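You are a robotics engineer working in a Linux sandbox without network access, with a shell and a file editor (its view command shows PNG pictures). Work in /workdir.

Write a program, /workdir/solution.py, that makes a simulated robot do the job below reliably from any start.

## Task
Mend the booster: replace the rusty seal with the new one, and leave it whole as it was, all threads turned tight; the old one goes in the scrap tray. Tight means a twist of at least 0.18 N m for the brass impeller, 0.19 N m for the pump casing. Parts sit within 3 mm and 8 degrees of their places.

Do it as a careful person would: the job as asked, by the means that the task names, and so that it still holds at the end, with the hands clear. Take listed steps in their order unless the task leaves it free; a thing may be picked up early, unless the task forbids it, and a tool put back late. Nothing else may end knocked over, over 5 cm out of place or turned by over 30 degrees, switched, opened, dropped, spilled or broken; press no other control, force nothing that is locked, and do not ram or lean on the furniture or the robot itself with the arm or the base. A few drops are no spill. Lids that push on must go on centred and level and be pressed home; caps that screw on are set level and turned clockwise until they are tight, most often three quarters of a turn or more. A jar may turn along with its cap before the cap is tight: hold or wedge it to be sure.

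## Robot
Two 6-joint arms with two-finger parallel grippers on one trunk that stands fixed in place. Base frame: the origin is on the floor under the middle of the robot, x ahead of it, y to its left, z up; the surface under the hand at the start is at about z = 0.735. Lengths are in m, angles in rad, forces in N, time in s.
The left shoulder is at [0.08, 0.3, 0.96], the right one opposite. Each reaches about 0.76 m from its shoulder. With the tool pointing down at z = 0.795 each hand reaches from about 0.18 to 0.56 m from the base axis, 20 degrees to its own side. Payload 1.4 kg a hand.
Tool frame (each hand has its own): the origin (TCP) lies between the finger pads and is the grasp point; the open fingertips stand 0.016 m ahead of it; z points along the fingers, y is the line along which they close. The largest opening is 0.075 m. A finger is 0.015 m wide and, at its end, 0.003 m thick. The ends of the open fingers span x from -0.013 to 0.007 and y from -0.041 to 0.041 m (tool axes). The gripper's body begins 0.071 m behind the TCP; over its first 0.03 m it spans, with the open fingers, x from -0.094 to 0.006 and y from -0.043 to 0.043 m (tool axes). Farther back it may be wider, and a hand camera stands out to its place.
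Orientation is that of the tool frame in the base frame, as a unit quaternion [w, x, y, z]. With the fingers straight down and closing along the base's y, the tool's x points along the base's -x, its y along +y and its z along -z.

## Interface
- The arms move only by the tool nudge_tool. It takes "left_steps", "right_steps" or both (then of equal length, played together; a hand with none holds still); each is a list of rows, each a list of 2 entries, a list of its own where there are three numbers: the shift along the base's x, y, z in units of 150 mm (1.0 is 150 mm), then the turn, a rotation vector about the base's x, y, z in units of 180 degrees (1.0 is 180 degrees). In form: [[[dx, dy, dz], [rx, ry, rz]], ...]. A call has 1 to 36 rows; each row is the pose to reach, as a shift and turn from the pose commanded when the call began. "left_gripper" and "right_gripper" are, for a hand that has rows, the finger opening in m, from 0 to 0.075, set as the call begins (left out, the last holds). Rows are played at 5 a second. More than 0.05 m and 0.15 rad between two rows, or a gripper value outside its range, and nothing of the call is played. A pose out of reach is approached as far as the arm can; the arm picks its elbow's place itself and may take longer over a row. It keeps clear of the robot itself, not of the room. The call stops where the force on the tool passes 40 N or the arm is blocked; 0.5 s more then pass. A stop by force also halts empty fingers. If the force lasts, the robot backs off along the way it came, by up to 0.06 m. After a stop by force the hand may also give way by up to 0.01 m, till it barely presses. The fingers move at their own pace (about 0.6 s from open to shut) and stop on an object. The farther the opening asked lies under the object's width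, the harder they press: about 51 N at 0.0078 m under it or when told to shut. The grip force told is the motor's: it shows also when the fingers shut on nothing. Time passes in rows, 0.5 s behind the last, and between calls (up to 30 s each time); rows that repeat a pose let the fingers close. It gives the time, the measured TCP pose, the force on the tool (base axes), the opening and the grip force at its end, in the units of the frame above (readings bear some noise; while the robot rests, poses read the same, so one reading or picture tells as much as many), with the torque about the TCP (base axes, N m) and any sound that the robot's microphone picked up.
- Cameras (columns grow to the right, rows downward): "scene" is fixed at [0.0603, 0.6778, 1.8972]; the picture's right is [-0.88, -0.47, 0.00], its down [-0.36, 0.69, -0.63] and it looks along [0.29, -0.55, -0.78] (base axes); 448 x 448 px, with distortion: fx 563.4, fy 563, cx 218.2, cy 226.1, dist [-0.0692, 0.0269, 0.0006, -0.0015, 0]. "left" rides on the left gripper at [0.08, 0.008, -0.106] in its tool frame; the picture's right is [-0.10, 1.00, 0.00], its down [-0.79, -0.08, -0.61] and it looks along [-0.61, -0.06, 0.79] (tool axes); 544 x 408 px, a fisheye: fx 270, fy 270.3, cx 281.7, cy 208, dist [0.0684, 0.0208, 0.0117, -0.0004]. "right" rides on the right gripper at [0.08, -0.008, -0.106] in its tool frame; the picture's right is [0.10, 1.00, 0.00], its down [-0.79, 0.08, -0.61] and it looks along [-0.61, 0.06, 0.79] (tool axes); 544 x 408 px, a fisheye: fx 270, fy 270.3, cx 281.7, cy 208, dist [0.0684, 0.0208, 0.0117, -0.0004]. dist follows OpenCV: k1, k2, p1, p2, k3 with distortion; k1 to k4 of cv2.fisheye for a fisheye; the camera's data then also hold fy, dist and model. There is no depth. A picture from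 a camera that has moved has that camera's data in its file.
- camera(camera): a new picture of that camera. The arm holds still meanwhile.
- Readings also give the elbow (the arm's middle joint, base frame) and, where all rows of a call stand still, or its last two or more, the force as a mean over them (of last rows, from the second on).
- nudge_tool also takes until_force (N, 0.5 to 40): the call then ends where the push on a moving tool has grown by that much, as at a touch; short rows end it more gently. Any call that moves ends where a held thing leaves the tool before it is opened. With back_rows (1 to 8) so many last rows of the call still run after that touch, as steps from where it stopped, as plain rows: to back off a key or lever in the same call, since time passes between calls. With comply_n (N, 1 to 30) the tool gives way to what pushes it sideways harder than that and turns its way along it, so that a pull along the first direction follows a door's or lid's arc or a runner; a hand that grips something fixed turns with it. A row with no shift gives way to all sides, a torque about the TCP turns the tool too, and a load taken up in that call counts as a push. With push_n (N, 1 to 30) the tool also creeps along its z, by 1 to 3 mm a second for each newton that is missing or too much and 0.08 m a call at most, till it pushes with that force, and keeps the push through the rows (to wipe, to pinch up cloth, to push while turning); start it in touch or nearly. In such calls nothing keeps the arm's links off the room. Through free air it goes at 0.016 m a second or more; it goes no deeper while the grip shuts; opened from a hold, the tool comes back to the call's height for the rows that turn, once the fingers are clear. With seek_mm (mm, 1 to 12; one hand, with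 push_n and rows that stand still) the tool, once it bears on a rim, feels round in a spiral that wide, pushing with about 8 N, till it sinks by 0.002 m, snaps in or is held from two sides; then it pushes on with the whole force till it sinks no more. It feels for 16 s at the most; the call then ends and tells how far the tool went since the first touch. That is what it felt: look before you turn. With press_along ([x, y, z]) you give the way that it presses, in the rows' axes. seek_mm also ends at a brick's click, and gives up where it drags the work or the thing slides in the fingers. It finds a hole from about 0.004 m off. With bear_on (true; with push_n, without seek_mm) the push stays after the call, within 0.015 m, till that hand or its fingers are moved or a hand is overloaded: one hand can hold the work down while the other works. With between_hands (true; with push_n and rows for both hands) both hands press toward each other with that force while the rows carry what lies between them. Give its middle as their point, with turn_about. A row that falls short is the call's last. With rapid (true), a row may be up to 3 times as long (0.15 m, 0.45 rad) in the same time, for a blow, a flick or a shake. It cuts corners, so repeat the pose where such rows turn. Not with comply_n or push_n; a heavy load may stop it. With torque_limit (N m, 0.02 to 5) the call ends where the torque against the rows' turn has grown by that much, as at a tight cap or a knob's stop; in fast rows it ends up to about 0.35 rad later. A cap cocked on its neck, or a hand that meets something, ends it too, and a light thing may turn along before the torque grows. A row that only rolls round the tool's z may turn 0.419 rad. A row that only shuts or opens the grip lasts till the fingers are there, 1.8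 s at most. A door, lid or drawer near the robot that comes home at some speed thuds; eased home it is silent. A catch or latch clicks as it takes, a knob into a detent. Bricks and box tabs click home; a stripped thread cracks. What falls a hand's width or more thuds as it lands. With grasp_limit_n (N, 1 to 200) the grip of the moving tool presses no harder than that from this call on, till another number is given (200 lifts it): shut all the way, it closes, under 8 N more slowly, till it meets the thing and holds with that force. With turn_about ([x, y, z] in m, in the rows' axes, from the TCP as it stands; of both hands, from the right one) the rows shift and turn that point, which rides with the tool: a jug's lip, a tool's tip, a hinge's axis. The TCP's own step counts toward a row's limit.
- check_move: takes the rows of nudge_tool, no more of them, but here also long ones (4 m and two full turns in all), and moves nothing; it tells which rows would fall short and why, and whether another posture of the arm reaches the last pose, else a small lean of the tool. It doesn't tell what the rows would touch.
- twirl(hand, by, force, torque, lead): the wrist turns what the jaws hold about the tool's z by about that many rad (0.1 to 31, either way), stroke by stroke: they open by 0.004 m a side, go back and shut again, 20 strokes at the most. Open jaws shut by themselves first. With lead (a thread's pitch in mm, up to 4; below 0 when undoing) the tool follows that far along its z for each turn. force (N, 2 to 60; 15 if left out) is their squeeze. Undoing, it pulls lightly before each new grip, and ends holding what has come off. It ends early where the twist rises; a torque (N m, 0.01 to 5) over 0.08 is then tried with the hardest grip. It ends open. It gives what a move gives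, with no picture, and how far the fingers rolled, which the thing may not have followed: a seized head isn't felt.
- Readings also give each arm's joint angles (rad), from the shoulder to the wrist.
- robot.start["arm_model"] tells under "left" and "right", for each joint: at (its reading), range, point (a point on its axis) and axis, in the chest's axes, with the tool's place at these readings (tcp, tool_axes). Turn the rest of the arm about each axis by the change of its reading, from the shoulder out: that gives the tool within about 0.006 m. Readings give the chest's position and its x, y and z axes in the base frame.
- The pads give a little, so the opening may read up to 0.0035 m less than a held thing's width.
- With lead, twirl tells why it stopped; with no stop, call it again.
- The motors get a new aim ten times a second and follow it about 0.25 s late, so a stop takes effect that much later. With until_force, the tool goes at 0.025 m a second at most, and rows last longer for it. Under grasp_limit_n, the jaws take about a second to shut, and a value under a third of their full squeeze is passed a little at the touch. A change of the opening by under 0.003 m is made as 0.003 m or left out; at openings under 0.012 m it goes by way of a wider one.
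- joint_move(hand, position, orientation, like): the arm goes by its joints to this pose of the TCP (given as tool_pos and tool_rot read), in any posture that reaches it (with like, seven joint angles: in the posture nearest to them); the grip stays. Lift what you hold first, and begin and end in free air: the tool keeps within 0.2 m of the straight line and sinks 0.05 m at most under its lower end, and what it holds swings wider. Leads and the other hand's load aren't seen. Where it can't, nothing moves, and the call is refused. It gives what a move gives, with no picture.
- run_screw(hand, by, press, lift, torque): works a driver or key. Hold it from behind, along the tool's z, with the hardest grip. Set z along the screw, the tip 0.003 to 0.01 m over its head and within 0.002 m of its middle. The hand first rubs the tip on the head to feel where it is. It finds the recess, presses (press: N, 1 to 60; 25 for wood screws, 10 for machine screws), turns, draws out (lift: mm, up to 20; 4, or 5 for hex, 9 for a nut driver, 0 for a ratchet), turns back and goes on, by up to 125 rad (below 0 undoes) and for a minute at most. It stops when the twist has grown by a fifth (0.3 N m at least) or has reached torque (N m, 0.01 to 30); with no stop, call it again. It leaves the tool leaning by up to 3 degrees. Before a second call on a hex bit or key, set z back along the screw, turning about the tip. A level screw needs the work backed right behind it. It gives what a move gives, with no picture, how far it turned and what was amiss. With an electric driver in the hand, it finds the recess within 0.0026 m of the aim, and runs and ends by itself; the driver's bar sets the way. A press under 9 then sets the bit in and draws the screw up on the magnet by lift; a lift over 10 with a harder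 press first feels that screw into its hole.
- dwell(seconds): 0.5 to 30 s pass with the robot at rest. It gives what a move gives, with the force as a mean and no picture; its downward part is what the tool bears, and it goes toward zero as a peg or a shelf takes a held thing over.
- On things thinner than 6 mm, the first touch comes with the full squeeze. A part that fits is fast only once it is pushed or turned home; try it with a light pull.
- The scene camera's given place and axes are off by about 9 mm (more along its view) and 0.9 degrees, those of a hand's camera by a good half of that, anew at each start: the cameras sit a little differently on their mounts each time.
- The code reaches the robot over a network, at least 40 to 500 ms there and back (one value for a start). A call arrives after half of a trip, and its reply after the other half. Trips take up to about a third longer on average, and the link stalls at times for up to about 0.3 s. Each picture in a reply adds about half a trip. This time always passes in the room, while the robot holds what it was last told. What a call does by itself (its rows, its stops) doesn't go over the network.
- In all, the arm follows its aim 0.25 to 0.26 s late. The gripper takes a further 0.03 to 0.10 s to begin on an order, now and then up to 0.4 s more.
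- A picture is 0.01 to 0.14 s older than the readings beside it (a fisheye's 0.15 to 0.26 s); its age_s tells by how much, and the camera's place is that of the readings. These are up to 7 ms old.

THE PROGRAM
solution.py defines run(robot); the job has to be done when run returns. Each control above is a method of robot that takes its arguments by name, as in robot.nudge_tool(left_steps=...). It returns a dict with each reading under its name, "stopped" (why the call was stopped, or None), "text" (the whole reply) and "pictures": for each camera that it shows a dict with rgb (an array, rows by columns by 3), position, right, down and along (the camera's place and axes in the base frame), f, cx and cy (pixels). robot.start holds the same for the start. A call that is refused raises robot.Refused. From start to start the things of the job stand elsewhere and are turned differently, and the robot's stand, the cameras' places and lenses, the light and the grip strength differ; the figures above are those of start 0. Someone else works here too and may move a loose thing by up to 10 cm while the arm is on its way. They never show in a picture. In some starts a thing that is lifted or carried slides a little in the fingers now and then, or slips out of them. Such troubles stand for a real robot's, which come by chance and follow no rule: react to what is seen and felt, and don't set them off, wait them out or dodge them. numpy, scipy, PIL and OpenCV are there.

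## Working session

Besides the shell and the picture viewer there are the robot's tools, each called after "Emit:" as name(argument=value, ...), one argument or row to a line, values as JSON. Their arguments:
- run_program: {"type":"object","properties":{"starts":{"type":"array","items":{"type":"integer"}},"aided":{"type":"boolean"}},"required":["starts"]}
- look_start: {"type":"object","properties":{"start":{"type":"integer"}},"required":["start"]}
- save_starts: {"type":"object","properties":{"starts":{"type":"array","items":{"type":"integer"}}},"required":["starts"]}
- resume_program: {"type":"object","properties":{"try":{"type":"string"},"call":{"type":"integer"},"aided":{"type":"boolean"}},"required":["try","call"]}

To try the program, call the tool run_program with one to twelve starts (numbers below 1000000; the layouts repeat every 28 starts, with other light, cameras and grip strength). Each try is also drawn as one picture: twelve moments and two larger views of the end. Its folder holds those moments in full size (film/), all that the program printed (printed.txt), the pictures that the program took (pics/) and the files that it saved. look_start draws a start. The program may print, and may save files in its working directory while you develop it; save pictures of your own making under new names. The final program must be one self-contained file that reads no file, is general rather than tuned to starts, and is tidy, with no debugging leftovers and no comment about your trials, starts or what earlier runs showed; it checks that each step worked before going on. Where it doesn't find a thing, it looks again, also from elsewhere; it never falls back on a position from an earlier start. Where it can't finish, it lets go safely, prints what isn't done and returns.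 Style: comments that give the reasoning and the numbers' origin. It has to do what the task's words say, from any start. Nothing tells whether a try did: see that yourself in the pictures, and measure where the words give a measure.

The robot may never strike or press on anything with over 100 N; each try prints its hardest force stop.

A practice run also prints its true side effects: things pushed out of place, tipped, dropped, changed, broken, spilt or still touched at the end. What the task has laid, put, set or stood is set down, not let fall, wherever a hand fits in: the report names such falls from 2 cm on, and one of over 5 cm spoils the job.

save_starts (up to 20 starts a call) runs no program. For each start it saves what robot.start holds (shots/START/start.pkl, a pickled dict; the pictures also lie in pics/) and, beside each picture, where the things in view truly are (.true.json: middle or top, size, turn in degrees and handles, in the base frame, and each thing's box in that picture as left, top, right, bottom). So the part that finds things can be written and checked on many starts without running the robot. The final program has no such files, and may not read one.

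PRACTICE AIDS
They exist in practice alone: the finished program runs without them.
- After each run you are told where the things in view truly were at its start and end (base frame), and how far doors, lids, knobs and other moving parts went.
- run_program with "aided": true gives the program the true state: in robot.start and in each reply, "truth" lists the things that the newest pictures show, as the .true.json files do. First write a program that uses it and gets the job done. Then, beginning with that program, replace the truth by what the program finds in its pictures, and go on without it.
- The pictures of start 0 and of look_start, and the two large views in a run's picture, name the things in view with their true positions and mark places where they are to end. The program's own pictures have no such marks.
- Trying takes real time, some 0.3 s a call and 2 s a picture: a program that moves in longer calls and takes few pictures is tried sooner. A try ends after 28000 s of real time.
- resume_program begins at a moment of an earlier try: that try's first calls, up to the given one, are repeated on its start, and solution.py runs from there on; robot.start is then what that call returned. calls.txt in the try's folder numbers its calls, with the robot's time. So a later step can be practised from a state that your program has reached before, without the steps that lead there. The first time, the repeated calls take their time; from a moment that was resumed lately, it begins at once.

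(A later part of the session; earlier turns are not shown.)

```bash
cd /workdir/dev; cat p2_models.py p3_parts.py
```

```text
# ---------------------------------------------------------------- the hand as its camera sees it

MAX_OPEN = 0.075
# Outline of a finger in the tool's frame, its pad at y = 0: the pad's far edge, then the finger's back.
PAD_EDGE = np.array([[0.0049, 0, 0.0166], [-0.0081, 0, 0.0153], [-0.0463, 0, -0.0420]])
BACK_EDGE = np.array([[0.0070, 0.0022, 0.0159], [0.0088, 0.0061, -0.0144], [0.0106, 0.0173, -0.0461]])


def nominal_mount(side):
    """The camera's pose in the tool's frame; side is +1 for the left hand, -1 for the right."""
    along = unit([-0.6093, -0.0597 * side, 0.7907])
    right = np.array([-0.0975 * side, 0.9952, 0])
    right = unit(right - along * (right @ along))
    return pose([0.0795, 0.0078 * side, -0.106], np.column_stack([right, np.cross(along, right), along]))


def finger_outline(finger, width):
    return [(edge + [0, width / 2, 0]) * [1, finger, 1] for edge in (PAD_EDGE, BACK_EDGE)]


def gripper_edges(side):
    """The open gripper's outline, which is dark against all that lies behind it."""
    edges = Edges()
    for finger in (-1, 1):
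        pad, back = finger_outline(finger, MAX_OPEN)
        edges.line(pad[0], pad[1], 4, [0, -finger, 0.3], BRIGHT)
        edges.line(pad[1], 0.1 * pad[1] + 0.9 * pad[2], 22, [0, -finger, 0], BRIGHT)
        edges.line(back[0], back[1], 14, [0, finger, 0], BRIGHT)
        edges.line(back[1], back[2], 16, [0, finger, 0], BRIGHT)
        edges.line((2 * pad[0] + back[0]) / 3, (pad[0] + 2 * back[0]) / 3, 2, UP, BRIGHT)
    edges.line([0.005, 0.008 * side, -0.0621], [0.005, 0.022 * side, -0.0621], 8, UP, BRIGHT)
    edges.line([0.005, -0.016 * side, -0.0722], [0.005, -0.002 * side, -0.0722], 8, UP, BRIGHT)
    return edges


def fit_mount(picture, side):
    """Fit the open fingers' outline, which tells the camera's true pose on the tool."""
    mount = nominal_mount(side)
    edges = gripper_edges(side)
    fits = [Fit(picture, inv(mount), lambda eye: edges, [0.0035] * 3 + [0.005] * 3, [14, 8, 5, 3, 2, 2],
                mount[:3, 3], [dx, dy, dz, 0, 0, 0])
            for dx, dz in ((0.004, 0.004), (-0.004, -0.004), (0.004, -0.004), (-0.004, 0.004))
            for dy in (-0.005, 0, 0.005)]
    return max(fits, key=lambda fit: fit.merit)


def hide_gripper(picture, mount, width):
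    to_camera = inv(mount)
    for finger in (-1, 1):
        pad, back = finger_outline(finger, width)
        root = np.array([[0.011, width / 2 + 0.02, -0.06], [0.011, width / 2, -0.06],
                         [-0.06, width / 2, -0.065]]) * [1, finger, 1]
        picture.hide(apply(to_camera, np.vstack([pad[:2], back[:2], (pad[1] + pad[2]) / 2])), 2)
        picture.hide(apply(to_camera, np.vstack([pad[1:], back[1:], root])), 2)
    body = [[0.008, y, z] for y in np.linspace(-0.06, 0.06, 7) for z in (-0.059, -0.15)]
    picture.hide(apply(to_camera, body), 2)


# ---------------------------------------------------------------- shapes
# All sizes are measured in pictures of the things. The world's frame is the board's: its origin is on the floor
# under the board's middle. The pump's frame has its origin on the floor under the shaft. A loose part's frame has
# its origin in the middle of its underside and z along its axis.

TABLE_Z, BOARD_Z = 0.735, 0.747
BOARD_HALF = np.array([0.165, 0.44])
PLATE_HALF, PLATE_Z = np.array([0.0599, 0.0648]), 0.7543
MOTOR_Z, COLLAR_Z, SHAFT_Z = 0.79, 0.847, 0.870
ALL, NEAR, FAR, SIDES = range(4)
G = dict(r_o=0.01645, r_z=0.8419, s_r=0.0128, s_r0=0.013, s_rs=0.0128, s_b=0.0069, s_z=0.020, s_z1=0.015,
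         t_x=0.045, t_y=0.055, t_z=0.024, t_z0=0.0, t_x0=0.043, t_y0=0.053)


def clear_of(points, eye, cylinders):
    """Which points the eye sees past upright cylinders (x, y, radius, bottom, top)."""
    seen = np.ones(len(points), bool)
    way = eye - points
    flat = np.maximum((way[:, :2]**2).sum(1), 1e-12)
    rise = np.where(np.abs(way[:, 2]) < 1e-9, 1e-9, way[:, 2])
    for x, y, radius, bottom, top in cylinders:
        ends = np.sort(np.stack([(bottom - points[:, 2]) / rise, (top - points[:, 2]) / rise]), 0)
        first, last = np.maximum(ends[0], 0), np.minimum(ends[1], 1)
        offset = points[:, :2] - [x, y]
        nearest = np.clip(-(offset * way[:, :2]).sum(1) / flat, first, np.maximum(first, last))
        seen &= (first >= last) | (np.linalg.norm(offset + nearest[:, None] * way[:, :2], axis=1) > radius)
    return seen


def rectangle_sides(half, frame=np.eye(4)):
    corners = apply(frame, np.array([[1, -1, 0], [1, 1, 0], [-1, 1, 0], [-1, -1, 0]]) * [half[0], half[1], 0])
    return [(corners[k], corners[(k + 1) % 4], frame[:3, :3] @ heading(k * np.pi / 2)) for k in range(4)]


def tangent_angle(eye, radius):
    return np.arccos(min(radius / max(np.linalg.norm(eye[:2]), 1e-6), 1))


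def add_rim(edges, eye, radius, z, arc, channel, sign, group, hidden_by=(), weight=1.0):
    """A circle about the axis, or an arc of it between the outline's two sides; `sign` holds outward."""
    half = tangent_angle(eye, radius)
    first, last = {ALL: (0, 2 * np.pi), NEAR: (-half, half), FAR: (half, 2 * np.pi - half)}[arc]
    count = max(int((last - first) * np.sqrt(radius) * 70), 1)
    out = heading(np.arctan2(eye[1], eye[0]) + first + (last - first) * (np.arange(count) + 0.5) / count)
    points = radius * out + z * UP
    seen = clear_of(points, eye, [(0, 0, *cylinder) for cylinder in hidden_by])
    edges.add(points[seen], np.cross(UP, out[seen]), out[seen], channel, sign, group, weight)


def add_sides(edges, eye, radius, bottom, top, channel, sign, group=OUTLINE):
    """The two lines where a cylinder's wall turns away from the eye."""
    for turn in (-1, 1):
        out = heading(np.arctan2(eye[1], eye[0]) + turn * tangent_angle(eye, radius))
        edges.line(radius * out + bottom * UP, radius * out + top * UP, int((top - bottom) / 0.0018) + 1,
                   out, channel, sign, group)


def bench_edges(eye, board, stack, g=G):
    """Edges of the pump's body and of the board, whose pose is given in the pump's frame.

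    `stack` lists what sits on the pump as cylinders (radius, bottom, top).
    """
    edges = Edges()
    for start, end, out in rectangle_sides(BOARD_HALF, board):
        level = UP * (TABLE_Z if (eye - start) @ out > 0 else BOARD_Z)
        edges.line(start + level, end + level, int(np.linalg.norm(end - start) / 0.008), out, WARM, -1, BOARD, 0.5)
    for start, end, out in rectangle_sides(PLATE_HALF):
        level = UP * (BOARD_Z if (eye - start) @ out > 0 else PLATE_Z)
        edges.line(start + level, end + level, 40, out, BRIGHT, 1, PLATE)
    ring = heading(np.arange(10) * np.pi / 5)
    for centre in np.array([[1, 1, 1], [1, -1, 1], [-1, 1, 1], [-1, -1, 1]]) * [0.0493, 0.0543, 0.7577]:
        far = ring[ring @ unit((eye - centre) * [1, 1, 0]) < 0.4]
        edges.add(centre + 0.0032 * far, np.cross(UP, far), far, BRIGHT, -1, SCREWS)
    columns = edges.arrays()
    seen = clear_of(columns[0], eye, [(0, 0, 0.045, 0.753, 0.847), (0.06, 0, 0.016, 0.82, 0.845)]
                    + [(0, 0, radius + 0.003, bottom, top) for radius, bottom, top in stack])
    edges.parts = [[column[seen] for column in columns]]
    add_sides(edges, eye, 0.042, 0.826, 0.837, BRIGHT, 1, FLANGE)
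    add_rim(edges, eye, 0.042, 0.8265, NEAR, WARM, -1, FLANGE)
    # The bright ring round the seal's seat, as far as the collar and the parts leave it in view.
    if all(radius < 0.03 for radius, _, _ in stack) and eye[2] - 0.841 > 0.5 * np.linalg.norm(eye[:2]):
        add_rim(edges, eye, g['r_o'], g['r_z'], ALL, BRIGHT, -1, DETAIL, [(0.007, 0.84, 0.871), *stack])
    return edges


def bench_guesses(picture, camera, motor, stack):
    """Poses of the camera in the pump's frame that best lay the board's outline on the border of the wood.

    `camera` is its pose by the readings, whose turn may be 7 degrees off; `motor` is the ray on which it sees
    the pump's blue motor. For each turn that is tried, that ray tells where the camera stands.
    """
    points, _, normals, _, _, group, _ = edge_pixels(picture, lambda points, _: apply(inv(camera), points),
                                                     bench_edges(camera[:3, 3], np.eye(4), stack))
    outline = group <= PLATE
    points, normals = points[outline], normals[outline] * np.where(group[outline] == BOARD, 1, -1)[:, None]
    turns = grid([0.12, 0.12, 0.12], 0.02)
    rotations = Rotation.from_rotvec(turns).as_matrix() @ camera[:3, :3]
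    rays = rotations @ motor
    eyes = MOTOR_Z * UP + rays * (camera[2, 3] - MOTOR_Z) / rays[:, 2:]
    pixels = picture.project(np.einsum("kji,knj->kni", rotations, points - eyes[:, None]))
    wood = np.clip(cv2.GaussianBlur(picture.tones[..., 1], (0, 0), 2), -0.5, 0)
    score = ((picture.sample(pixels - 5 * normals, wood) - picture.sample(pixels + 5 * normals, wood))
             * picture.shows(pixels)).sum(1)
    return [pose(eyes[k], rotations[k]) for k in best_apart(score, turns, 0.05, 4)]


def grid(reach, step):
    """Shifts that fill a box of half sizes `reach`."""
    axes = [np.arange(-round(half / step), round(half / step) + 1) * step for half in reach]
    return np.stack(np.meshgrid(*axes), -1).reshape(-1, 3)


def best_apart(score, places, distance, count):
    """The best scores' indices, with no two places nearer than the distance."""
    score, best = np.array(score, float), []
    while len(best) < count and np.isfinite(score).any():
        best.append(score.argmax())
        score[np.linalg.norm(places - places[best[-1]], axis=1) < distance] = -np.inf
    return best
def casing_edges(eye):
    edges = Edges()
    add_rim(edges, eye, 0.0412, 0, NEAR, BRIGHT, 1, OUTLINE)
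    add_sides(edges, eye, 0.0412, 0.004, 0.038, BRIGHT, 1)
    add_rim(edges, eye, 0.0404, 0.0474, FAR, BRIGHT, 1, OUTLINE, [(0.025, 0.05, 0.072), (0.034, 0.05, 0.059)])
    add_rim(edges, eye, 0.012, 0.0715, ALL, WARM, 1, HOLE)
    add_rim(edges, eye, 0.015, 0.0715, ALL, WARM, -1, HOLE)
    corners = 0.0235 * heading(np.arange(7) * np.pi / 3) + 0.071 * UP
    for start, end in zip(corners, corners[1:]):
        out = unit((start + end) * [1, 1, 0])
        edges.line(start, end, 10, out, BRIGHT if (eye - start) @ out < 0 else COLOUR, 1, DETAIL)
    return edges


def diffuser_edges(eye):
    edges = Edges()
    add_rim(edges, eye, 0.0305, 0, NEAR, COLOUR, 1, OUTLINE)
    add_sides(edges, eye, 0.0305, 0.002, 0.038, COLOUR, 1)
    add_rim(edges, eye, 0.0305, 0.0393, FAR, COLOUR, 1, OUTLINE, [(0.017, 0.039, 0.049)])
    add_rim(edges, eye, 0.0305, 0.0387, NEAR, COLOUR, 1, DETAIL, weight=0.3)
    add_rim(edges, eye, 0.012, 0.0478, ALL, BRIGHT, 1, HOLE)
    return edges


def impeller_edges(eye):
    edges = Edges()
    add_rim(edges, eye, 0.026, 0, NEAR, WARM, -1, OUTLINE, weight=2)
    add_rim(edges, eye, 0.00445, 0.0139, ALL, BRIGHT, 1, HOLE)
    add_rim(edges, eye, 0.0088, 0.0139, ALL, BRIGHT, -1, DETAIL, weight=0.5)
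    return edges


def new_seal_edges(eye, g=G):
    edges = Edges()
    add_rim(edges, eye, g['s_r0'], 0, NEAR, COLOUR, 1, OUTLINE)
    add_sides(edges, eye, g['s_rs'], 0.0, 0.02, COLOUR, 1)
    add_rim(edges, eye, g['s_r'], g['s_z1'], NEAR, WARM, -1, DETAIL, weight=0.5)
    add_rim(edges, eye, g['s_r'], g['s_z'], ALL, COLOUR, 1, DETAIL)
    add_rim(edges, eye, g['s_b'], g['s_z'], ALL, WARM, 1, HOLE)
    return edges


def rusty_seal_edges(eye):
    edges = Edges()
    add_rim(edges, eye, 0.0127, 0, NEAR, COLOUR, 1, OUTLINE)
    add_sides(edges, eye, 0.0129, 0.002, 0.02, COLOUR, 1)
    add_rim(edges, eye, 0.0129, 0.0197, FAR, COLOUR, 1, OUTLINE)
    add_rim(edges, eye, 0.0063, 0.0197, ALL, WARM, 1, HOLE)
    return edges


# ---------------------------------------------------------------- finding things by their colours

# Bounds on brightness, warmth and redness, each less that of the wood in the same light, and how soft they are.
DARK = (-9, -9, -9), (-0.65, 0.15, 0.1)
GREY = (-0.55, -0.62, -0.24), (9, -0.2, 0.0)
STEEL = (-1.6, -0.62, -0.24), (9, -0.12, 0.02)
BRASS = (-9, 0.33, -0.1), (9, 9, 0.48)
BLUISH = (-9, -9, -9), (-0.3, -0.62, 0.0)
MOTOR = (-9, -9, -9), (-0.3, -0.85, -0.33)
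RUST = (-9, -0.1, 0.11), (-0.45, 0.5, 0.42)
RED = (-9, -0.1, 0.42), (9, 9, 9)
SOFTNESS = np.array([0.25, 0.15, 0.07])
MOTOR_PROBES = [(0.04, 0.772, NEAR, MOTOR, 1), (0.04, 0.805, NEAR, MOTOR, 1), (0.038, MOTOR_Z, SIDES, MOTOR, 1),
                (0.055, 0.754, NEAR, MOTOR, -1), (0.042, 0.84, NEAR, MOTOR, -1), (0.052, MOTOR_Z, SIDES, MOTOR, -1)]
TRAY_PROBES = [(0.02, 0.012, ALL, RED, 1), (0.04, 0.015, ALL, RED, 2), (0.072, 0.015, ALL, RED, -1)]
PROBE_ANGLES = {ALL: np.arange(8) * np.pi / 4, NEAR: np.linspace(-0.9, 0.9, 5), SIDES: np.array([-1.45, 1.45])}


def colour_scores(picture, frames, probes):
    """How well a round thing's colours fit at each of its poses in the camera's frame: 1 at best.

    A probe is (radius, height, arc, colour, weight); a negative weight says that the colour has ended there.
    """
    turn, shift = frames[:, :3, :3], frames[:, :3, 3]
    eye = -np.einsum("kji,kj->ki", turn, shift)
    score = np.zeros(len(frames))
    for radius, z, arc, (low, high), weight in probes:
        points = radius * heading(np.arctan2(eye[:, 1], eye[:, 0])[:, None] + PROBE_ANGLES[arc]) + z * UP
        pixels = picture.project(np.einsum("kij,knj->kni", turn, points) + shift[:, None])
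        tones = picture.sample(pixels, picture.tones)
        match = np.clip((np.minimum(tones - low, high - tones) / SOFTNESS).min(-1) + 0.5, 0, 1)
        seen = picture.shows(pixels)
        score += weight * (match * seen).sum(1) / np.maximum(seen.sum(1), 0.7 * seen.shape[1])
    return score / sum(probe[-1] for probe in probes if probe[-1] > 0)


def edge_scores(picture, frames, edges):
    """The share of a thing's edges that has a fitting contrast across it, for each of its poses."""
    points, tangents, across, channel, sign = (column[::2] for column in edges.arrays()[:5])
    pixels, ahead, beside = (picture.project(np.einsum("kij,nj->kni", frames[:, :3, :3], points + 2e-4 * way)
                                             + frames[:, None, :3, 3]) for way in (0, tangents, across))
    normals = unit(ahead - pixels)[..., ::-1] * [1, -1]
    normals *= 2 * np.sign(((beside - pixels) * normals).sum(-1))[..., None]
    rise = contrast(picture.sample(pixels + normals) - picture.sample(pixels - normals), channel, sign)
    return (np.clip(rise / 25, -0.3, 1) * picture.shows(pixels)).mean(1)


def shifted(frame, shifts):
    """Copies of a pose, moved along the outer frame's axes."""
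    frames = np.tile(frame, (len(shifts), 1, 1))
    frames[:, :3, 3] += shifts
    return frames


class Part:
    """A loose part: its looks, how it is held and how it sits in the pump."""

    def __init__(self, name, edges, probes, radius, height, seat, width, opening, squeeze, grip_height,
                 ledges=(), turns=0, lead=0.0):
        self.name, self.edges, self.probes, self.radius, self.height = name, edges, probes, radius, height
        self.seat, self.ledges, self.turns, self.lead = seat, ledges, turns, lead
        self.width, self.opening, self.squeeze, self.grip_height = width, opening, squeeze, grip_height
        self.pick_height = max(grip_height, TIPS + 0.0005)
        self.frame, self.on_pump, self.undone, self.depth, self.quality = None, True, False, 1.0, np.inf

    def hull(self):
        ring = self.radius * heading(np.arange(16) * np.pi / 8)
        return np.vstack([ring, ring + self.height * UP])

    def fit(self, picture, frame, spread, reaches=(4, 3, 2, 2)):
        fit = Fit(picture, frame, self.edges, spread, reaches, UP * self.height / 2)
        fit.colour = colour_scores(picture, fit.frame[None], self.probes)[0]
        fit.quality = fit.share() + 0.4 * fit.colour
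        fit.sound = fit.share() > 0.4 and fit.colour > 0.35
        return fit

    def find(self, picture, frames, spread, penalty=0.0):
        """The best fit that grows out of these poses in the camera's frame, or None if the part isn't there.

        The colours tell roughly where it may be; around each such place the edges pick the poses worth a fit.
        """
        penalty = np.broadcast_to(penalty, len(frames))
        colours = colour_scores(picture, frames, self.probes)
        middles = frames[:, :3, 3] + frames[:, :3, 2] * self.height / 2
        best, most = None, 0.0
        for seed in best_apart(np.where(colours > 0.3, colours, -np.inf), middles, 0.025, 3):
            near = np.flatnonzero((np.linalg.norm(middles - middles[seed], axis=1) < 0.025)
                                  & (colours > 0.6 * colours[seed]))
            near = near[np.argsort(-colours[near])[:2500]]
            scores = edge_scores(picture, frames[near], self.edges(inv(frames[seed])[:3, 3]))
            for k in near[best_apart(scores + 0.3 * colours[near] - penalty[near], middles[near], 0.0025, 5)]:
                fit = self.fit(picture, frames[k], spread)
                if fit.sound and fit.quality - penalty[k] > most:
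                    best, most = fit, fit.quality - penalty[k]
        return best


def make_parts():
    casing = Part("casing", casing_edges,
                  [(0.04, 0.008, NEAR, DARK, 1), (0.04, 0.03, NEAR, DARK, 1), (0.036, 0.05, ALL, DARK, 1),
                   (0.019, 0.071, ALL, DARK, 1), (0.0135, 0.0715, ALL, DARK, -0.7), (0.046, 0.025, SIDES, DARK, -1),
                   (0.045, -0.002, NEAR, DARK, -0.5)],
                  0.041, 0.072, 0.840, 0.0395, MAX_OPEN, 200, 0.068, (0.879,), 2, 0.003)
    diffuser = Part("diffuser", diffuser_edges,
                    [(0.0305, 0.006, NEAR, GREY, 0.5), (0.0305, 0.025, NEAR, GREY, 1), (0.026, 0.04, ALL, GREY, 1.5),
                     (0.036, 0.02, SIDES, GREY, -0.7), (0.034, -0.002, NEAR, GREY, -0.7)],
                    0.0305, 0.048, 0.839, 0.0602, MAX_OPEN, 30, 0.033, (0.871, 0.847))
    impeller = Part("impeller", impeller_edges,
                    [(0.023, 0.002, NEAR, BRASS, 1), (0.016, 0.006, ALL, BRASS, 1), (0.022, 0.003, SIDES, BRASS, 1),
                     (0.03, 0, NEAR, BRASS, -1), (0.031, 0.002, SIDES, BRASS, -0.5)],
                    0.026, 0.014, 0.859, 0.0502, 0.07, 200, 0.008, (0.870,), 3, 0.00125)
    rusty = Part("rusty seal", rusty_seal_edges,
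                 [(0.0127, 0.003, NEAR, RUST, 1), (0.013, 0.016, NEAR, RUST, 1), (0.0105, 0.02, ALL, RUST, 1),
                  (0.016, 0.008, SIDES, RUST, -0.5), (0.0155, -0.001, NEAR, RUST, -0.5)],
                 0.013, 0.02, 0.839, 0.0248, 0.04, 30, 0.018)
    new = Part("new seal", new_seal_edges,
               [(0.003, 0.02, ALL, BLUISH, 1), (0.01, 0.02, ALL, STEEL, 0.7), (0.01, 0.02, ALL, BLUISH, -0.7),
                (0.012, 0.009, NEAR, STEEL, 0.3)],
               0.013, 0.02, 0.839, 0.0248, 0.044, 30, 0.0175, (0.870, 0.858))
    return casing, diffuser, impeller, rusty, new
```

```bash
cd /workdir/dev; cat p4_arm.py
```

```text
# ---------------------------------------------------------------- one arm

# The middle of the pads' ends in the tool's frame, and how much lower the tilted hand's fingertips reach.
PADS, TIPS = np.array([-0.002, 0, 0.007]), 0.0135


class Trouble(Exception):
    """A step that can't be finished."""


class Slipped(Exception):
    """The held part has left the fingers."""


def gap(target, frame):
    """Shift and turn, in the outer frame's axes, that take a pose to the target."""
    return np.r_[target[:3, 3] - frame[:3, 3], rotvec(target[:3, :3] @ frame[:3, :3].T)]


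def moved(frame, change):
    return pose(frame[:3, 3] + change[:3], rot(change[3:]) @ frame[:3, :3])


def raised(frame, height):
    return pose(frame[:3, 3] + height * UP, frame[:3, :3])


def grasp_pose(point, yaw, tilt):
    """The tool's pose that has its pads at a point, the fingers pointing down and, by `tilt`, along `yaw`."""
    rotation = rot(UP * yaw) @ rot([0, -tilt, 0]) @ np.diag([-1.0, 1, -1])
    return pose(np.asarray(point) - rotation @ PADS, rotation)


class Kinematics:
    """The arm's six joints, as robot.start describes them."""

    def __init__(self, model, chest):
        real = [k for k, axis in enumerate(model["axis"]) if np.any(axis)]
        self.home, self.limits = np.array(model["at"])[real], np.array(model["range"])[real]
        self.points, self.axes = np.array(model["point"])[real] + chest, unit(np.array(model["axis"])[real])
        self.tool = pose(np.array(model["tcp"]) + chest,
                         Rotation.from_matrix(np.array(model["tool_axes"]).T).as_matrix())

    def forward(self, angles):
        """The tool's pose and its Jacobian."""
        frame, axes, points = np.eye(4), [], []
        for point, axis, angle in zip(self.points, self.axes, angles - self.home):
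            axes.append(frame[:3, :3] @ axis)
            points.append(apply(frame, point))
            frame = frame @ about(point, axis * angle)
        frame = frame @ self.tool
        return frame, np.vstack([np.cross(axes, frame[:3, 3] - points).T, np.transpose(axes)])

    def inverse(self, target, angles, offsets=np.zeros(6)):
        """The joint angles nearest to `angles` that reach the target, and by how much they miss it."""
        for _ in range(40):
            frame, jacobian = self.forward(angles)
            miss = gap(target, frame)
            if np.linalg.norm(miss) < 2e-5:
                break
            step = np.linalg.solve(jacobian.T @ jacobian + 5e-5 * np.eye(6), jacobian.T @ miss)
            angles = np.clip(angles + step * min(1, 0.4 / np.abs(step).max()), *(self.limits.T + offsets))
        return angles, np.linalg.norm(miss)


class Arm:
    """Moves a hand to true poses in the world's frame.

    The readings come from the motors, whose zeros are off by degrees. Every picture that shows the board gives
    the tool's true pose; from these come the joints' offsets, and the newest one corrects what they leave over.
    """

    def __init__(self, robot, name):
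        self.robot, self.name, self.side = robot, name, 1 if name == "left" else -1
        self.kinematics = Kinematics(robot.start["arm_model"][name], np.array(robot.start["chest position"]))
        self.angles = self.kinematics.home
        self.take(robot.start)
        self.command = self.read
        self.mount, self.wood = nominal_mount(self.side), np.zeros(3)
        self.offsets, self.shift, self.rest = np.zeros(6), np.zeros(3), np.zeros(6)
        self.fixes = []
        # What the hand holds, and that part's pose in the tool's frame.
        self.part, self.hold = None, np.eye(4)

    def take(self, reply):
        self.reply = reply
        w, *xyz = reply[self.name + "_tool_rot"]
        self.read = pose(reply[self.name + "_tool_pos"], Rotation.from_quat([*xyz, w]).as_matrix())
        self.angles = self.kinematics.inverse(self.read, self.angles)[0]
        self.twist, self.width = reply[self.name + "_ft_torque"][2], reply[self.name + "_width"]

    def true_pose(self, angles):
        frame = self.kinematics.forward(angles + self.offsets)[0]
        return moved(frame, self.rest + np.r_[self.shift, 0, 0, 0])

    @property
    def tool(self):
        """Where the tool truly is."""
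        return self.true_pose(self.angles)

    @property
    def aim(self):
        """Where it would truly be if it followed its command exactly."""
        return self.true_pose(self.kinematics.inverse(self.command, self.angles)[0])

    @property
    def load(self):
        """Where the held part truly is."""
        return self.tool @ self.hold

    def radial(self, point):
        """The heading from the shoulder to a point."""
        way = point[:2] - (self.kinematics.points[0] + self.shift)[:2]
        return np.arctan2(way[1], way[0])

    def angles_for(self, target, near):
        angles, miss = self.kinematics.inverse(moved(target, -self.rest - np.r_[self.shift, 0, 0, 0]),
                                               near + self.offsets, self.offsets)
        return angles - self.offsets, miss

    def reaches(self, *targets):
        """Whether the arm gets to all these poses with 3 degrees to spare in every joint."""
        angles = np.r_[self.radial(targets[0][:3, 3]), 0.8, 1.4, 0.6, np.pi / 2, 0]
        for target in targets:
            angles, miss = self.angles_for(target, angles)
            if miss > 5e-4 or np.abs(angles[:, None] - self.kinematics.limits).min() < 0.05 or angles[2] < 0.3:
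                return False
            # By check_move, the robot keeps the fingers and the camera this far from its stand and its shoulder;
            # a centimetre is added for the corrections to a command.
            tool = self.kinematics.forward(angles)[0]
            x, y, z = apply(tool, nominal_mount(self.side)[:3, 3])
            if (tool[0, 3] < 0.225 or np.hypot(max(x - 0.14, 0), max(z - 0.825, 0)) < 0.06
                    or np.hypot(x - 0.06, abs(y) - 0.3) < 0.095):
                return False
        return True

    def learn(self, tool, doubt):
        """Take in a true pose of the tool, known to within `doubt`; None is for an arm that is under strain."""
        if doubt is not None:
            # The joints' offsets explain a pose to about 1.2 mm and 0.3 degrees.
            self.fixes = [fix for fix in self.fixes[-30:] if np.abs(fix[0] - self.angles).max() > 0.04]
            self.fixes += [(self.angles, tool, 1 / np.hypot(doubt, np.repeat([0.0012, 0.005], 3)))]
            # The offsets of the big joints are under a degree, those of the wrist up to five.
            prior = np.diag(1 / np.array([0.015, 0.015, 0.015, 0.05, 0.05, 0.05, 1, 1, 0.01])**2)
            for _ in range(3):
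                information, pull = prior.copy(), -prior @ np.r_[self.offsets, 0, 0, self.shift[2]]
                for angles, seen, weight in self.fixes:
                    frame, jacobian = self.kinematics.forward(angles + self.offsets)
                    slopes = np.hstack([jacobian, np.eye(6)[:, :3]]) * weight[:, None]
                    information += slopes.T @ slopes
                    pull += slopes.T @ ((gap(seen, frame) - np.r_[self.shift, 0, 0, 0]) * weight)
                step = np.linalg.solve(information, pull)
                self.offsets, self.shift = self.offsets + step[:6], self.shift + step[6:]
        self.rest = np.zeros(6)
        self.rest = gap(tool, self.tool)

    def picture(self):
        picture = Picture(self.robot.camera(camera=self.name)["pictures"][self.name])
        picture.tones -= self.wood
        hide_gripper(picture, self.mount, self.width)
        return picture

    def play(self, poses, grip=None, **options):
        """Play true poses as rows; tells why the call was stopped, if it was."""
        angles, commands = self.angles, []
        for target in poses:
            angles = self.angles_for(target, angles)[0]
            commands.append(self.kinematics.forward(angles)[0])
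        return self.send(commands, grip, **options)

    def send(self, commands, grip=None, **options):
        rows, last = [], self.command
        for command in commands:
            change = gap(command, last)
            count = max(1, int(np.ceil(max(np.linalg.norm(change[:3]) / 0.045, np.linalg.norm(change[3:]) / 0.14))))
            rows += [moved(last, change * k / count) for k in range(1, count + 1)]
            last = command
        for first in range(0, len(rows), 36):
            batch = rows[first:first + 36]
            changes = [gap(row, self.command) for row in batch]
            call = {self.name + "_steps": [[(c[:3] / 0.15).tolist(), (c[3:] / np.pi).tolist()] for c in changes]}
            if grip is not None:
                call[self.name + "_gripper"] = float(np.clip(grip, 0, MAX_OPEN))
            self.take(self.robot.nudge_tool(**call, **options))
            stop = self.reply["stopped"] or next((key for key in self.reply if "out of reach" in key), None)
            self.command = self.read if stop else batch[-1]
            if self.part and (self.width < self.part.width - 0.008 or "left the tool" in (stop or "")):
                raise Slipped
            if stop:
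                return stop
        return None

    def go(self, *targets, step=0.025, grip=None):
        """Move in straight lines through free air."""
        rows = [self.aim]
        for target in targets:
            start = rows[-1]
            change = gap(target, start)
            count = max(1, int(np.ceil(max(np.linalg.norm(change[:3]) / step, np.linalg.norm(change[3:]) / 0.1))))
            rows += [moved(start, change * k / count) for k in range(1, count + 1)]
        stop = self.play(rows[1:] + rows[-1:], grip)
        if stop:
            raise Trouble(f"the {self.name} arm was stopped on its way: {stop}")

    def shut(self, part):
        """Grip a part; tells whether something of its width is between the pads."""
        self.send([self.command] * 7, 0, grasp_limit_n=part.squeeze)
        return -0.003 < self.width - part.width < 0.002

    def relax(self):
        """Take the strain out of the arm, so that it doesn't spring away when the fingers open."""
        self.send([self.read] * 2)

    def let_go(self, width):
        self.part, self.hold = None, np.eye(4)
        self.send([self.command] * 3, width)

    def steer(self, change):
        """The command's pose after a change of the held part's pose, or of the empty tool's."""
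        return moved(self.aim @ self.hold, change) @ inv(self.hold)

    def settle(self, target, tolerance):
        """Bring the held part, or the empty tool, to a pose in free air.

        Friction lets the joints rest up to 4 mm short of their aim; a fading wiggle shakes that out.
        """
        for _ in range(3):
            miss = gap(target, self.load)
            if np.linalg.norm(miss[:2]) < tolerance and abs(miss[2]) < 0.0025:
                break
            wiggle = np.r_[0.6 * np.cross(UP, heading(self.radial(target[:3, 3]))) + UP, 0, 0, 0]
            self.play([self.steer(miss + 0.001 * size * wiggle) for size in (5, 5, -4, -4, 3, 3, -2, -2, 1, 1, 0, 0)])

    def lower(self, target, step, tolerance=np.inf, guided=False):
        """Bring the held part, or the empty tool, straight down to a pose; False if it comes to bear before.

        Each step makes up for the sideways miss that the readings show, and waits if that is over `tolerance`.
        The arm is a spring of 1 N a millimetre, so it bears lightly once it trails 3 mm more than it did in free air.
        """
        lags, waits = [], 0
        gain = np.zeros(6) if guided else np.array([0.8, 0.8, 0, 0.4, 0.4, 0.4])
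        for _ in range(60):
            height, miss = self.load[2, 3], gap(target, self.load)
            if miss[2] > -0.001:
                return True
            if height - (self.aim @ self.hold)[2, 3] > max(lags, default=0.006) + 0.003:
                return False
            waits = waits + 1 if np.linalg.norm(miss[:2]) > tolerance else 0
            drop = 0 if 0 < waits < 4 else min(step, max(-miss[2], 0.002))
            if self.play([self.steer(gain * miss - np.r_[0, 0, drop, 0, 0, 0])] * 2):
                return False
            if drop and height - self.load[2, 3] > 0.6 * drop:
                lags.append(self.load[2, 3] - (self.aim @ self.hold)[2, 3])
        return False
```

```bash
cd /workdir/dev; sed -n 1,330p p5_job.py
```

```text
# ---------------------------------------------------------------- the job

STUD = (-0.07, 0.172, 0.006, 0.753)
TILTS = np.radians([27, 22, 32, 36, 16])
# Where to try next, in millimetres ahead of and beside the hand, when a part catches on its way down. The
# pictures tell the distance from the camera least well.
TAPS = [(0, 0), (0, 0), (1, 0), (-1, 0), (0, 0.9), (0, -0.9), (2, 0), (-2, 0), (1.2, 1.2), (-1.2, -1.2), (1.2, -1.2),
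        (-1.2, 1.2), (0, 0), (0, 2), (0, -2), (3, 0), (-3, 0)]
# The job asks for 0.19 N m. The reading holds up to 0.15 of friction; the loose pump turns along at 1.4.
TIGHT = 0.45


def hand_spheres(opening):
    """Balls (x, y, z, radius) in the tool's frame that cover the fingers, the gripper's body and the camera."""
    finger = np.array([[-0.002, 0.002, 0.010, 0.007], [0, 0.003, -0.014, 0.008], [-0.022, 0.002, -0.012, 0.007],
                       [0, 0.008, -0.044, 0.011], [-0.038, 0.004, -0.044, 0.011]]) + [0, opening / 2, 0, 0]
    half = np.vstack([finger, [[x, 0.04, -0.082, 0.02] for x in (-0.08, -0.045, -0.01)]])
    return np.vstack([half, half * [1, -1, 1, 1], [[0.08, 0, -0.106, 0.03], [0.04, 0, -0.11, 0.025]]])


def clearance(tool, opening, cylinders):
    """The gap between the hand and things that stand on the board, given as (x, y, radius, top)."""
    spheres, cylinders = hand_spheres(opening), np.array(cylinders)
    centres = apply(tool, spheres[:, :3])[:, None]
    aside = np.linalg.norm(centres[..., :2] - cylinders[:, :2], axis=-1) - cylinders[:, 2]
    above = centres[..., 2] - cylinders[:, 3]
    return (np.hypot(np.maximum(aside, 0), np.maximum(above, 0)) - spheres[:, 3:]).min()


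def lean(frame):
    return np.arccos(min(frame[2, 2], 1))


class Job:
    def __init__(self, robot):
        self.robot = robot
        self.arms = self.left, self.right = Arm(robot, "left"), Arm(robot, "right")
        self.parts = self.casing, self.diffuser, self.impeller, self.rusty, self.new = make_parts()
        self.new.on_pump = False
        self.pump, self.tray = np.eye(4), None
        self.active = self.worker = self.tilt = self.window = None

    # ------------------------------------------------------------ what stands where

    def stack(self):
        return [(part.radius, part.seat, part.seat + part.height + part.turns * part.lead)
                for part in self.parts if part.on_pump]

    def top(self):
        return max([SHAFT_Z] + [top for _, _, top in self.stack()])

    def on_axis(self, z):
        return apply(self.pump, z * UP)

    def obstacles(self, but=None):
        """All that stands on the board, as (x, y, radius, top)."""
        pump = [(0, 0, 0.046, COLLAR_Z), (0.06, 0, 0.016, 0.842)] + [(0, 0, r, top) for r, _, top in self.stack()]
        pump += [(0, 0, 0.007, SHAFT_Z)] + [(x, y, 0.039, 0.758) for x in (-0.03, 0.03) for y in (-0.034, 0.034)]
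        things = [STUD] + [(*apply(self.pump, [x, y, 0])[:2], *size) for x, y, *size in pump]
        if self.tray is not None:
            things.append((*self.tray[:2], 0.07, 0.771))
        return things + [(*part.frame[:2, 3], part.radius, BOARD_Z + part.height) for part in self.parts
                         if part is not but and part.frame is not None and not part.on_pump]

    def travel_height(self, arm):
        """The height of the pads at which the hand and its load pass over the pump."""
        hang = apply(arm.tool, PADS)[2] - apply(arm.load, arm.part.hull())[:, 2].min() if arm.part else 0
        return self.top() + max(hang + 0.012, 0.035)

    # ------------------------------------------------------------ looking

    def get_bearings(self, arm):
        """Find the bench from scratch, from a place where the hand is over everything."""
        mounts = [fit_mount(Picture(self.robot.start["pictures"][arm.name]), arm.side)]
        for x, y, tilt in ((0.31, 0.2, 0.2), (0.36, 0.1, 0.3), (0.26, 0.26, 0.1)):
            view = grasp_pose([x, y * arm.side, 0.99], -0.35 * arm.side, tilt)
            arm.go(raised(arm.aim, view[2, 3] - arm.aim[2, 3]), view)
            picture = Picture(self.robot.camera(camera=arm.name)["pictures"][arm.name])
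            mounts.append(fit_mount(picture, arm.side))
            arm.mount = inv(max(mounts, key=lambda fit: fit.merit).frame)
            hide_gripper(picture, arm.mount, arm.width)
            arm.wood = picture.wood_tone()
            picture.tones -= arm.wood
            camera = arm.tool @ arm.mount
            places = np.array([0.42, 0, 0]) + grid([0.24, 0.28, 0], 0.005)
            scores = colour_scores(picture, inv(camera) @ shifted(np.eye(4), places), MOTOR_PROBES)
            place = places[scores >= 0.95 * scores.max()].mean(0) if scores.max() > 0.4 else None
            if place is None:
                continue
            camera = pose(-place) @ camera
            guesses = bench_guesses(picture, camera, unit(apply(inv(camera), MOTOR_Z * UP)), self.stack())
            fit = max((Fit(picture, inv(guess), partial(bench_edges, board=np.eye(4), stack=self.stack()),
                           [0.015] * 3 + [0.03] * 3, [14, 10, 7, 5, 3, 2, 2], guess[:3, 3]) for guess in guesses),
                      key=lambda fit: fit.merit)
            if fit.share(BOARD) > 0.6 and fit.share(PLATE) > 0.6:
                picture.frame = fit.frame
                arm.learn(inv(fit.frame) @ inv(arm.mount), fit.doubt)
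                return picture
        raise Trouble(f"the {arm.name} hand's camera doesn't find the pump")

    def look(self, arm, strained=False):
        """Take a picture, and learn from it where the hand, its load and the pump truly are."""
        picture = arm.picture()
        if arm.part:
            self.see_load(arm, picture)
        board, rest, arm.rest = inv(self.pump), arm.rest, np.zeros(6)
        camera, arm.rest = board @ arm.tool @ arm.mount, rest
        model = partial(bench_edges, board=board, stack=self.stack())
        # The pump stands loose on the board; from close by, its place there is measured along with the camera's.
        over = np.linalg.norm((board @ arm.tool)[:2, 3]) < 0.05
        spread = np.r_[[0.002] * 3, [0.01] * 3, [0.001, 0.001, 0.008] * int(over)]
        fit = Fit(picture, inv(camera), model, spread, [7, 5, 3, 2, 2], camera[:3, 3])
        if fit.share() < 0.75:
            wider = Fit(picture, inv(camera), model, 3 * spread, [16, 12, 8, 5, 3, 2, 2], camera[:3, 3])
            fit = wider if wider.share() > fit.share() + 0.1 else fit
        if over and fit.share(PLATE, SCREWS, FLANGE) < 0.4:
            raise Trouble("the pump isn't where it was")
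        if over and (np.linalg.norm(fit.x[6:8]) > 0.0015 or abs(fit.x[8]) > 0.01):
            self.pump = self.pump @ inv(flat_pose(*fit.x[6:]))
        picture.frame = fit.frame @ inv(self.pump)
        if fit.share() > 0.45:
            arm.learn(inv(picture.frame) @ inv(arm.mount), None if strained else fit.doubt[:6])
        picture.frame = inv(arm.tool @ arm.mount)
        self.fit = fit  # DEV
        return picture

    def see_load(self, arm, picture):
        """Measure how the part lies in the hand: it can slide between the pads, and swing about them."""
        part = arm.part
        # A picture tells little about a flat part's tilt.
        spread = [0.003, 0.0007, 0.003, 0.01, 0.02 * (part.height / part.radius)**2, 0.02]
        before = inv(arm.mount) @ arm.hold
        before[:3, 3] /= part.depth
        fit = part.fit(picture, before, spread)
        if not fit.sound or fit.quality < part.quality - 0.12:
            swings, slides = np.arange(-6, 7) * 0.12, grid([0.015, 0, 0.018], 0.0015)
            frames = np.concatenate([before @ shifted(about(UP * part.grip_height, [0, swing, 0]), slides)
                                     for swing in swings])
            other = part.find(picture, frames, spread, 0.3 * np.repeat(np.abs(swings), len(slides)))
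            if other and (not fit.sound or other.share() > fit.share() + 0.08):
                fit = other
        if fit.sound:
            part.quality = fit.quality
            arm.hold = arm.mount @ pose(fit.frame[:3, 3] * part.depth, fit.frame[:3, :3])
        self.load_fit = fit  # DEV
        picture.hide(apply(inv(arm.mount) @ arm.hold, part.hull()), 3)

    def hide_pump(self, picture):
        ring = heading(np.arange(12) * np.pi / 6)
        for radius, bottom, top in [(0.046, 0.753, COLLAR_Z), *self.stack()]:
            picture.hide(apply(picture.frame @ self.pump, np.vstack([radius * ring + z * UP for z in (bottom, top)])), 2)

    def see_standing(self, picture, part, anywhere=True):
        """Look for a part on the board: where it last was, then all over. Tells whether it was seen."""
        self.hide_pump(picture)
        spread = [0.003, 0.003, 0.0015, 0.006, 0.006, 0.01]

        def around(place):
            frames = shifted(flat_pose(*place[:2], 0 if part.frame is None else yaw_of(part.frame), BOARD_Z),
                             grid([0.009, 0.009, 0], 0.001))
            return part.find(picture, picture.frame @ frames, spread)

        fit = None if part.frame is None else around(part.frame[:3, 3])
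        if anywhere and (fit is None or fit.share() < 0.5):
            places = BOARD_Z * UP + grid([*BOARD_HALF, 0], part.radius / 5)
            scores = colour_scores(picture, picture.frame @ shifted(np.eye(4), places), part.probes)
            fits = [fit] + [around(places[k]) for k in best_apart(scores, places, 0.02, 4) if scores[k] > 0.3]
            fit = max(filter(None, fits), key=lambda fit: fit.quality, default=None)
        if fit:
            seen = inv(picture.frame) @ fit.frame
            part.frame = flat_pose(*seen[:2, 3], 0, seen[2, 3])
            if part is self.casing:
                part.frame = self.see_hexagon(picture, part.frame)
        self.part_fit = fit  # DEV
        return fit is not None

    def see_hexagon(self, picture, frame):
        """The casing's pose turned so that two flats of its hexagon face along y."""
        fit = max((self.casing.fit(picture, picture.frame @ frame @ flat_pose(0, 0, yaw), [0.001] * 3 + [0.005, 0.005, 0.1])
                   for yaw in np.arange(8) * np.pi / 24), key=lambda fit: fit.share(DETAIL))
        return flat_pose(*frame[:2, 3], yaw_of(inv(picture.frame) @ fit.frame), frame[2, 3])

    def see_on_pump(self, picture, part):
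        """The part's pose if it is on the pump's axis, at its seat or above."""
        frames = picture.frame @ self.pump @ shifted(pose((part.seat + 0.015) * UP), grid([0.001, 0.001, 0.017], 0.001))
        fit = part.find(picture, frames, [0.0004, 0.0004, 0.003, 0.02, 0.02, 0.01])
        self.part_fit = fit  # DEV
        return fit and inv(picture.frame) @ fit.frame

    def see_tray(self, picture):
        places = BOARD_Z * UP + grid([*BOARD_HALF, 0], 0.004)
        scores = colour_scores(picture, picture.frame @ shifted(np.eye(4), places), TRAY_PROBES)
        if scores.max() > 0.75:
            self.tray = places[scores > scores.max() - 0.06].mean(0)
        return scores.max() > 0.75

    def search(self, name, see, near=None, arms=None):
        """Look from more and more places until `see(picture)` succeeds."""
        arms = arms or self.arms
        views = [(arm, x, y * arm.side) for x, y in ((-0.07, 0.2), (-0.14, 0.1), (0.0, 0.3), (-0.02, 0.0))
                 for arm in arms]
        if near is not None:
            views.sort(key=lambda view: view[0].side * near[1] < 0)
        for arm, x, y in views:
            point = np.array([x, y, max(0.96, self.travel_height(arm))])
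            for tilt in (0.1, 0.25, 0.4, 0.55):
                view = grasp_pose(point, arm.radial(point), tilt)
                if arm.reaches(view):
                    self.travel(arm, view)
                    if see(self.look(arm)):
                        return
                    break
        raise Trouble(f"the {name} is nowhere to be seen")

    # ------------------------------------------------------------ planning and moving

    def park(self, arm):
        point = np.array([0.34, 0.36 * arm.side, 0.98]) + arm.shift
        self.active = arm
        self.travel(arm, grasp_pose(point, 0, 0.2))
        self.active = None

    def travel(self, arm, target, grip=None):
        """Up, across over everything, and down to a pose of the tool; one arm works at a time."""
        if self.active not in (arm, None):
            self.park(self.active)
        self.active = arm
        start, high = arm.aim, self.travel_height(arm)
        if np.linalg.norm((target - start)[:2, 3]) < 0.02:
            return arm.go(target, grip=grip)
        # Friction and the load keep a rising hand up to 6 mm under its aim.
        rise = high + 0.005 - apply(start, PADS)[2]
        if rise > 0.003:
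            arm.go(raised(start, rise), step=0.015)
        arm.go(raised(target, max(high + 0.005 - apply(target, PADS)[2], 0)), target, grip=grip)

    def turning_room(self, arm, tilt):
        """The headings between which the hand can turn about the pump's axis, up to 66 degrees each way."""
        radial, ends = arm.radial(self.on_axis(0)), []
        if not arm.reaches(*(grasp_pose(self.on_axis(z), radial, tilt) for z in (0.865, 0.975))):
            return radial, radial
        for way in (-1, 1):
            swing = 1.15
            while swing > 0 and not arm.reaches(*(grasp_pose(self.on_axis(z), radial + way * swing, tilt)
                                                  for z in (0.865, 0.93))):
                swing -= 0.05
            ends.append(radial + way * swing)
        return tuple(ends)

    def choose_worker(self):
        """The arm nearer to the pump does the turning, at the tilt that gives it the longest strokes."""
        self.worker = min(self.arms, key=lambda arm: np.linalg.norm((arm.kinematics.points[0] + arm.shift)[:2]
                                                                    - self.pump[:2, 3]) + 0.02 * arm.side)
        rooms = {tilt: self.turning_room(self.worker, tilt) for tilt in TILTS}
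        self.tilt = max(rooms, key=lambda tilt: round(np.ptp(rooms[tilt]), 1))
        self.window = rooms[self.tilt]
        if np.ptp(self.window) < 1.15:
            raise Trouble("the pump is out of reach")

    def serves_pump(self, arm, part, tilt):
        """Whether the arm can bring a part to the pump, or take it from there, with its hand at this tilt."""
        yaw = arm.radial(self.on_axis(0))
        heights = part.seat + part.grip_height, max([*part.ledges, SHAFT_Z]) + part.grip_height + 0.03
        return arm.reaches(*(grasp_pose(self.on_axis(z), yaw, tilt) for z in heights))

    def headings(self, arm, part, point, tilt, things, flats=None):
        """Headings for the hand at a part on the board, with their worth: room counts up to 25 mm."""
        radial = arm.radial(point)
        yaws = radial + (np.arange(-7, 8) * 0.2 if flats is None
                         else wrap(flats - radial, np.pi / 3) + np.arange(-1, 2) * np.pi / 3)
        return [(min(clearance(grasp_pose(point, yaw, tilt), part.opening, things), 0.025) - 0.008 * abs(yaw - radial),
                 yaw) for yaw in yaws]

    def can_stoop(self, arm, part, point, yaw, tilt):
        high = self.top() + part.grip_height + 0.015
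        return arm.reaches(*(grasp_pose([*point[:2], z], yaw, tilt) for z in (point[2] - 0.005, high)))

    def plan_pick(self, part):
        """The arm, heading and tilt for picking a part up; best are those that also get it to the pump."""
        point = part.frame[:3, 3] + part.pick_height * UP
        things, options = self.obstacles(but=part), []
        for arm in self.arms:
            for tilt in TILTS:
                worth = 0.015 * self.serves_pump(arm, part, tilt) + 0.003 * (arm is self.worker)
                worth -= 0.01 * abs(tilt - self.tilt) + 0.01 * max(-arm.side * point[1], 0) / 0.1
                options += [(room + worth, room, arm, yaw, tilt) for room, yaw in self.headings(
                    arm, part, point, tilt, things, yaw_of(part.frame) if part is self.casing else None)]
        for _, room, arm, yaw, tilt in sorted(options, key=lambda option: -option[0]):
            if room > -0.004 and self.can_stoop(arm, part, point, yaw, tilt):
                return arm, yaw, tilt
        raise Trouble(f"no hand gets at the {part.name}")

    def plan_spot(self, arm, tilt):
        """A free place near the pump for the held part, which leaves room for the hands at the others."""
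        part, things = arm.part, self.obstacles(but=arm.part)
        places = (BOARD_Z + part.pick_height) * UP + grid([0.1, 0.36, 0], 0.02)
        cylinders = np.array(things)
        gaps = (np.linalg.norm(places[:, None, :2] - cylinders[:, :2], axis=-1) - cylinders[:, 2]).min(1) - part.radius
        order = np.argsort(np.linalg.norm(places[:, :2] - self.pump[:2, 3], axis=1) - 0.3 * arm.side * places[:, 1])
        for wanted in (0.022, 0.012, 0.004):
            for point in places[order][(gaps[order] > 2 * wanted) & (arm.side * places[order, 1] > 0)]:
                worth, yaw = max(self.headings(arm, part, point, tilt, things))
                if (worth > wanted and self.leaves_room((*point[:2], part.radius, BOARD_Z + part.height), part, wanted)
                        and self.can_stoop(arm, part, point, yaw, tilt)):
                    return point, yaw
        raise Trouble(f"there is no room on the board for the {part.name}")

    def leaves_room(self, cylinder, part, wanted):
        """Whether the new seal, which is fetched first, can still be got at once this stands on the board."""
        seal = self.new
        if seal is part or seal.on_pump or seal.frame is None:
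            return True
        point = seal.frame[:3, 3] + seal.grip_height * UP
        arm = self.left if point[1] > 0 else self.right
        return clearance(grasp_pose(point, arm.radial(point), TILTS[0]), seal.opening, [cylinder]) > wanted

    # ------------------------------------------------------------ handling parts

    def grip(self, arm, part, place):
        """Shut the fingers on a part whose underside is at `place`."""
        if not arm.shut(part):
            return False
        arm.part, part.quality = part, np.inf
        arm.hold = inv(arm.tool) @ flat_pose(*place[:2], yaw_of(arm.tool), place[2])
        return True

    def pick(self, part):
        """Take a part up from the board. It is looked at last from just above, as it may be moved meanwhile."""
        for _ in range(8):
            if part.frame is None:
```

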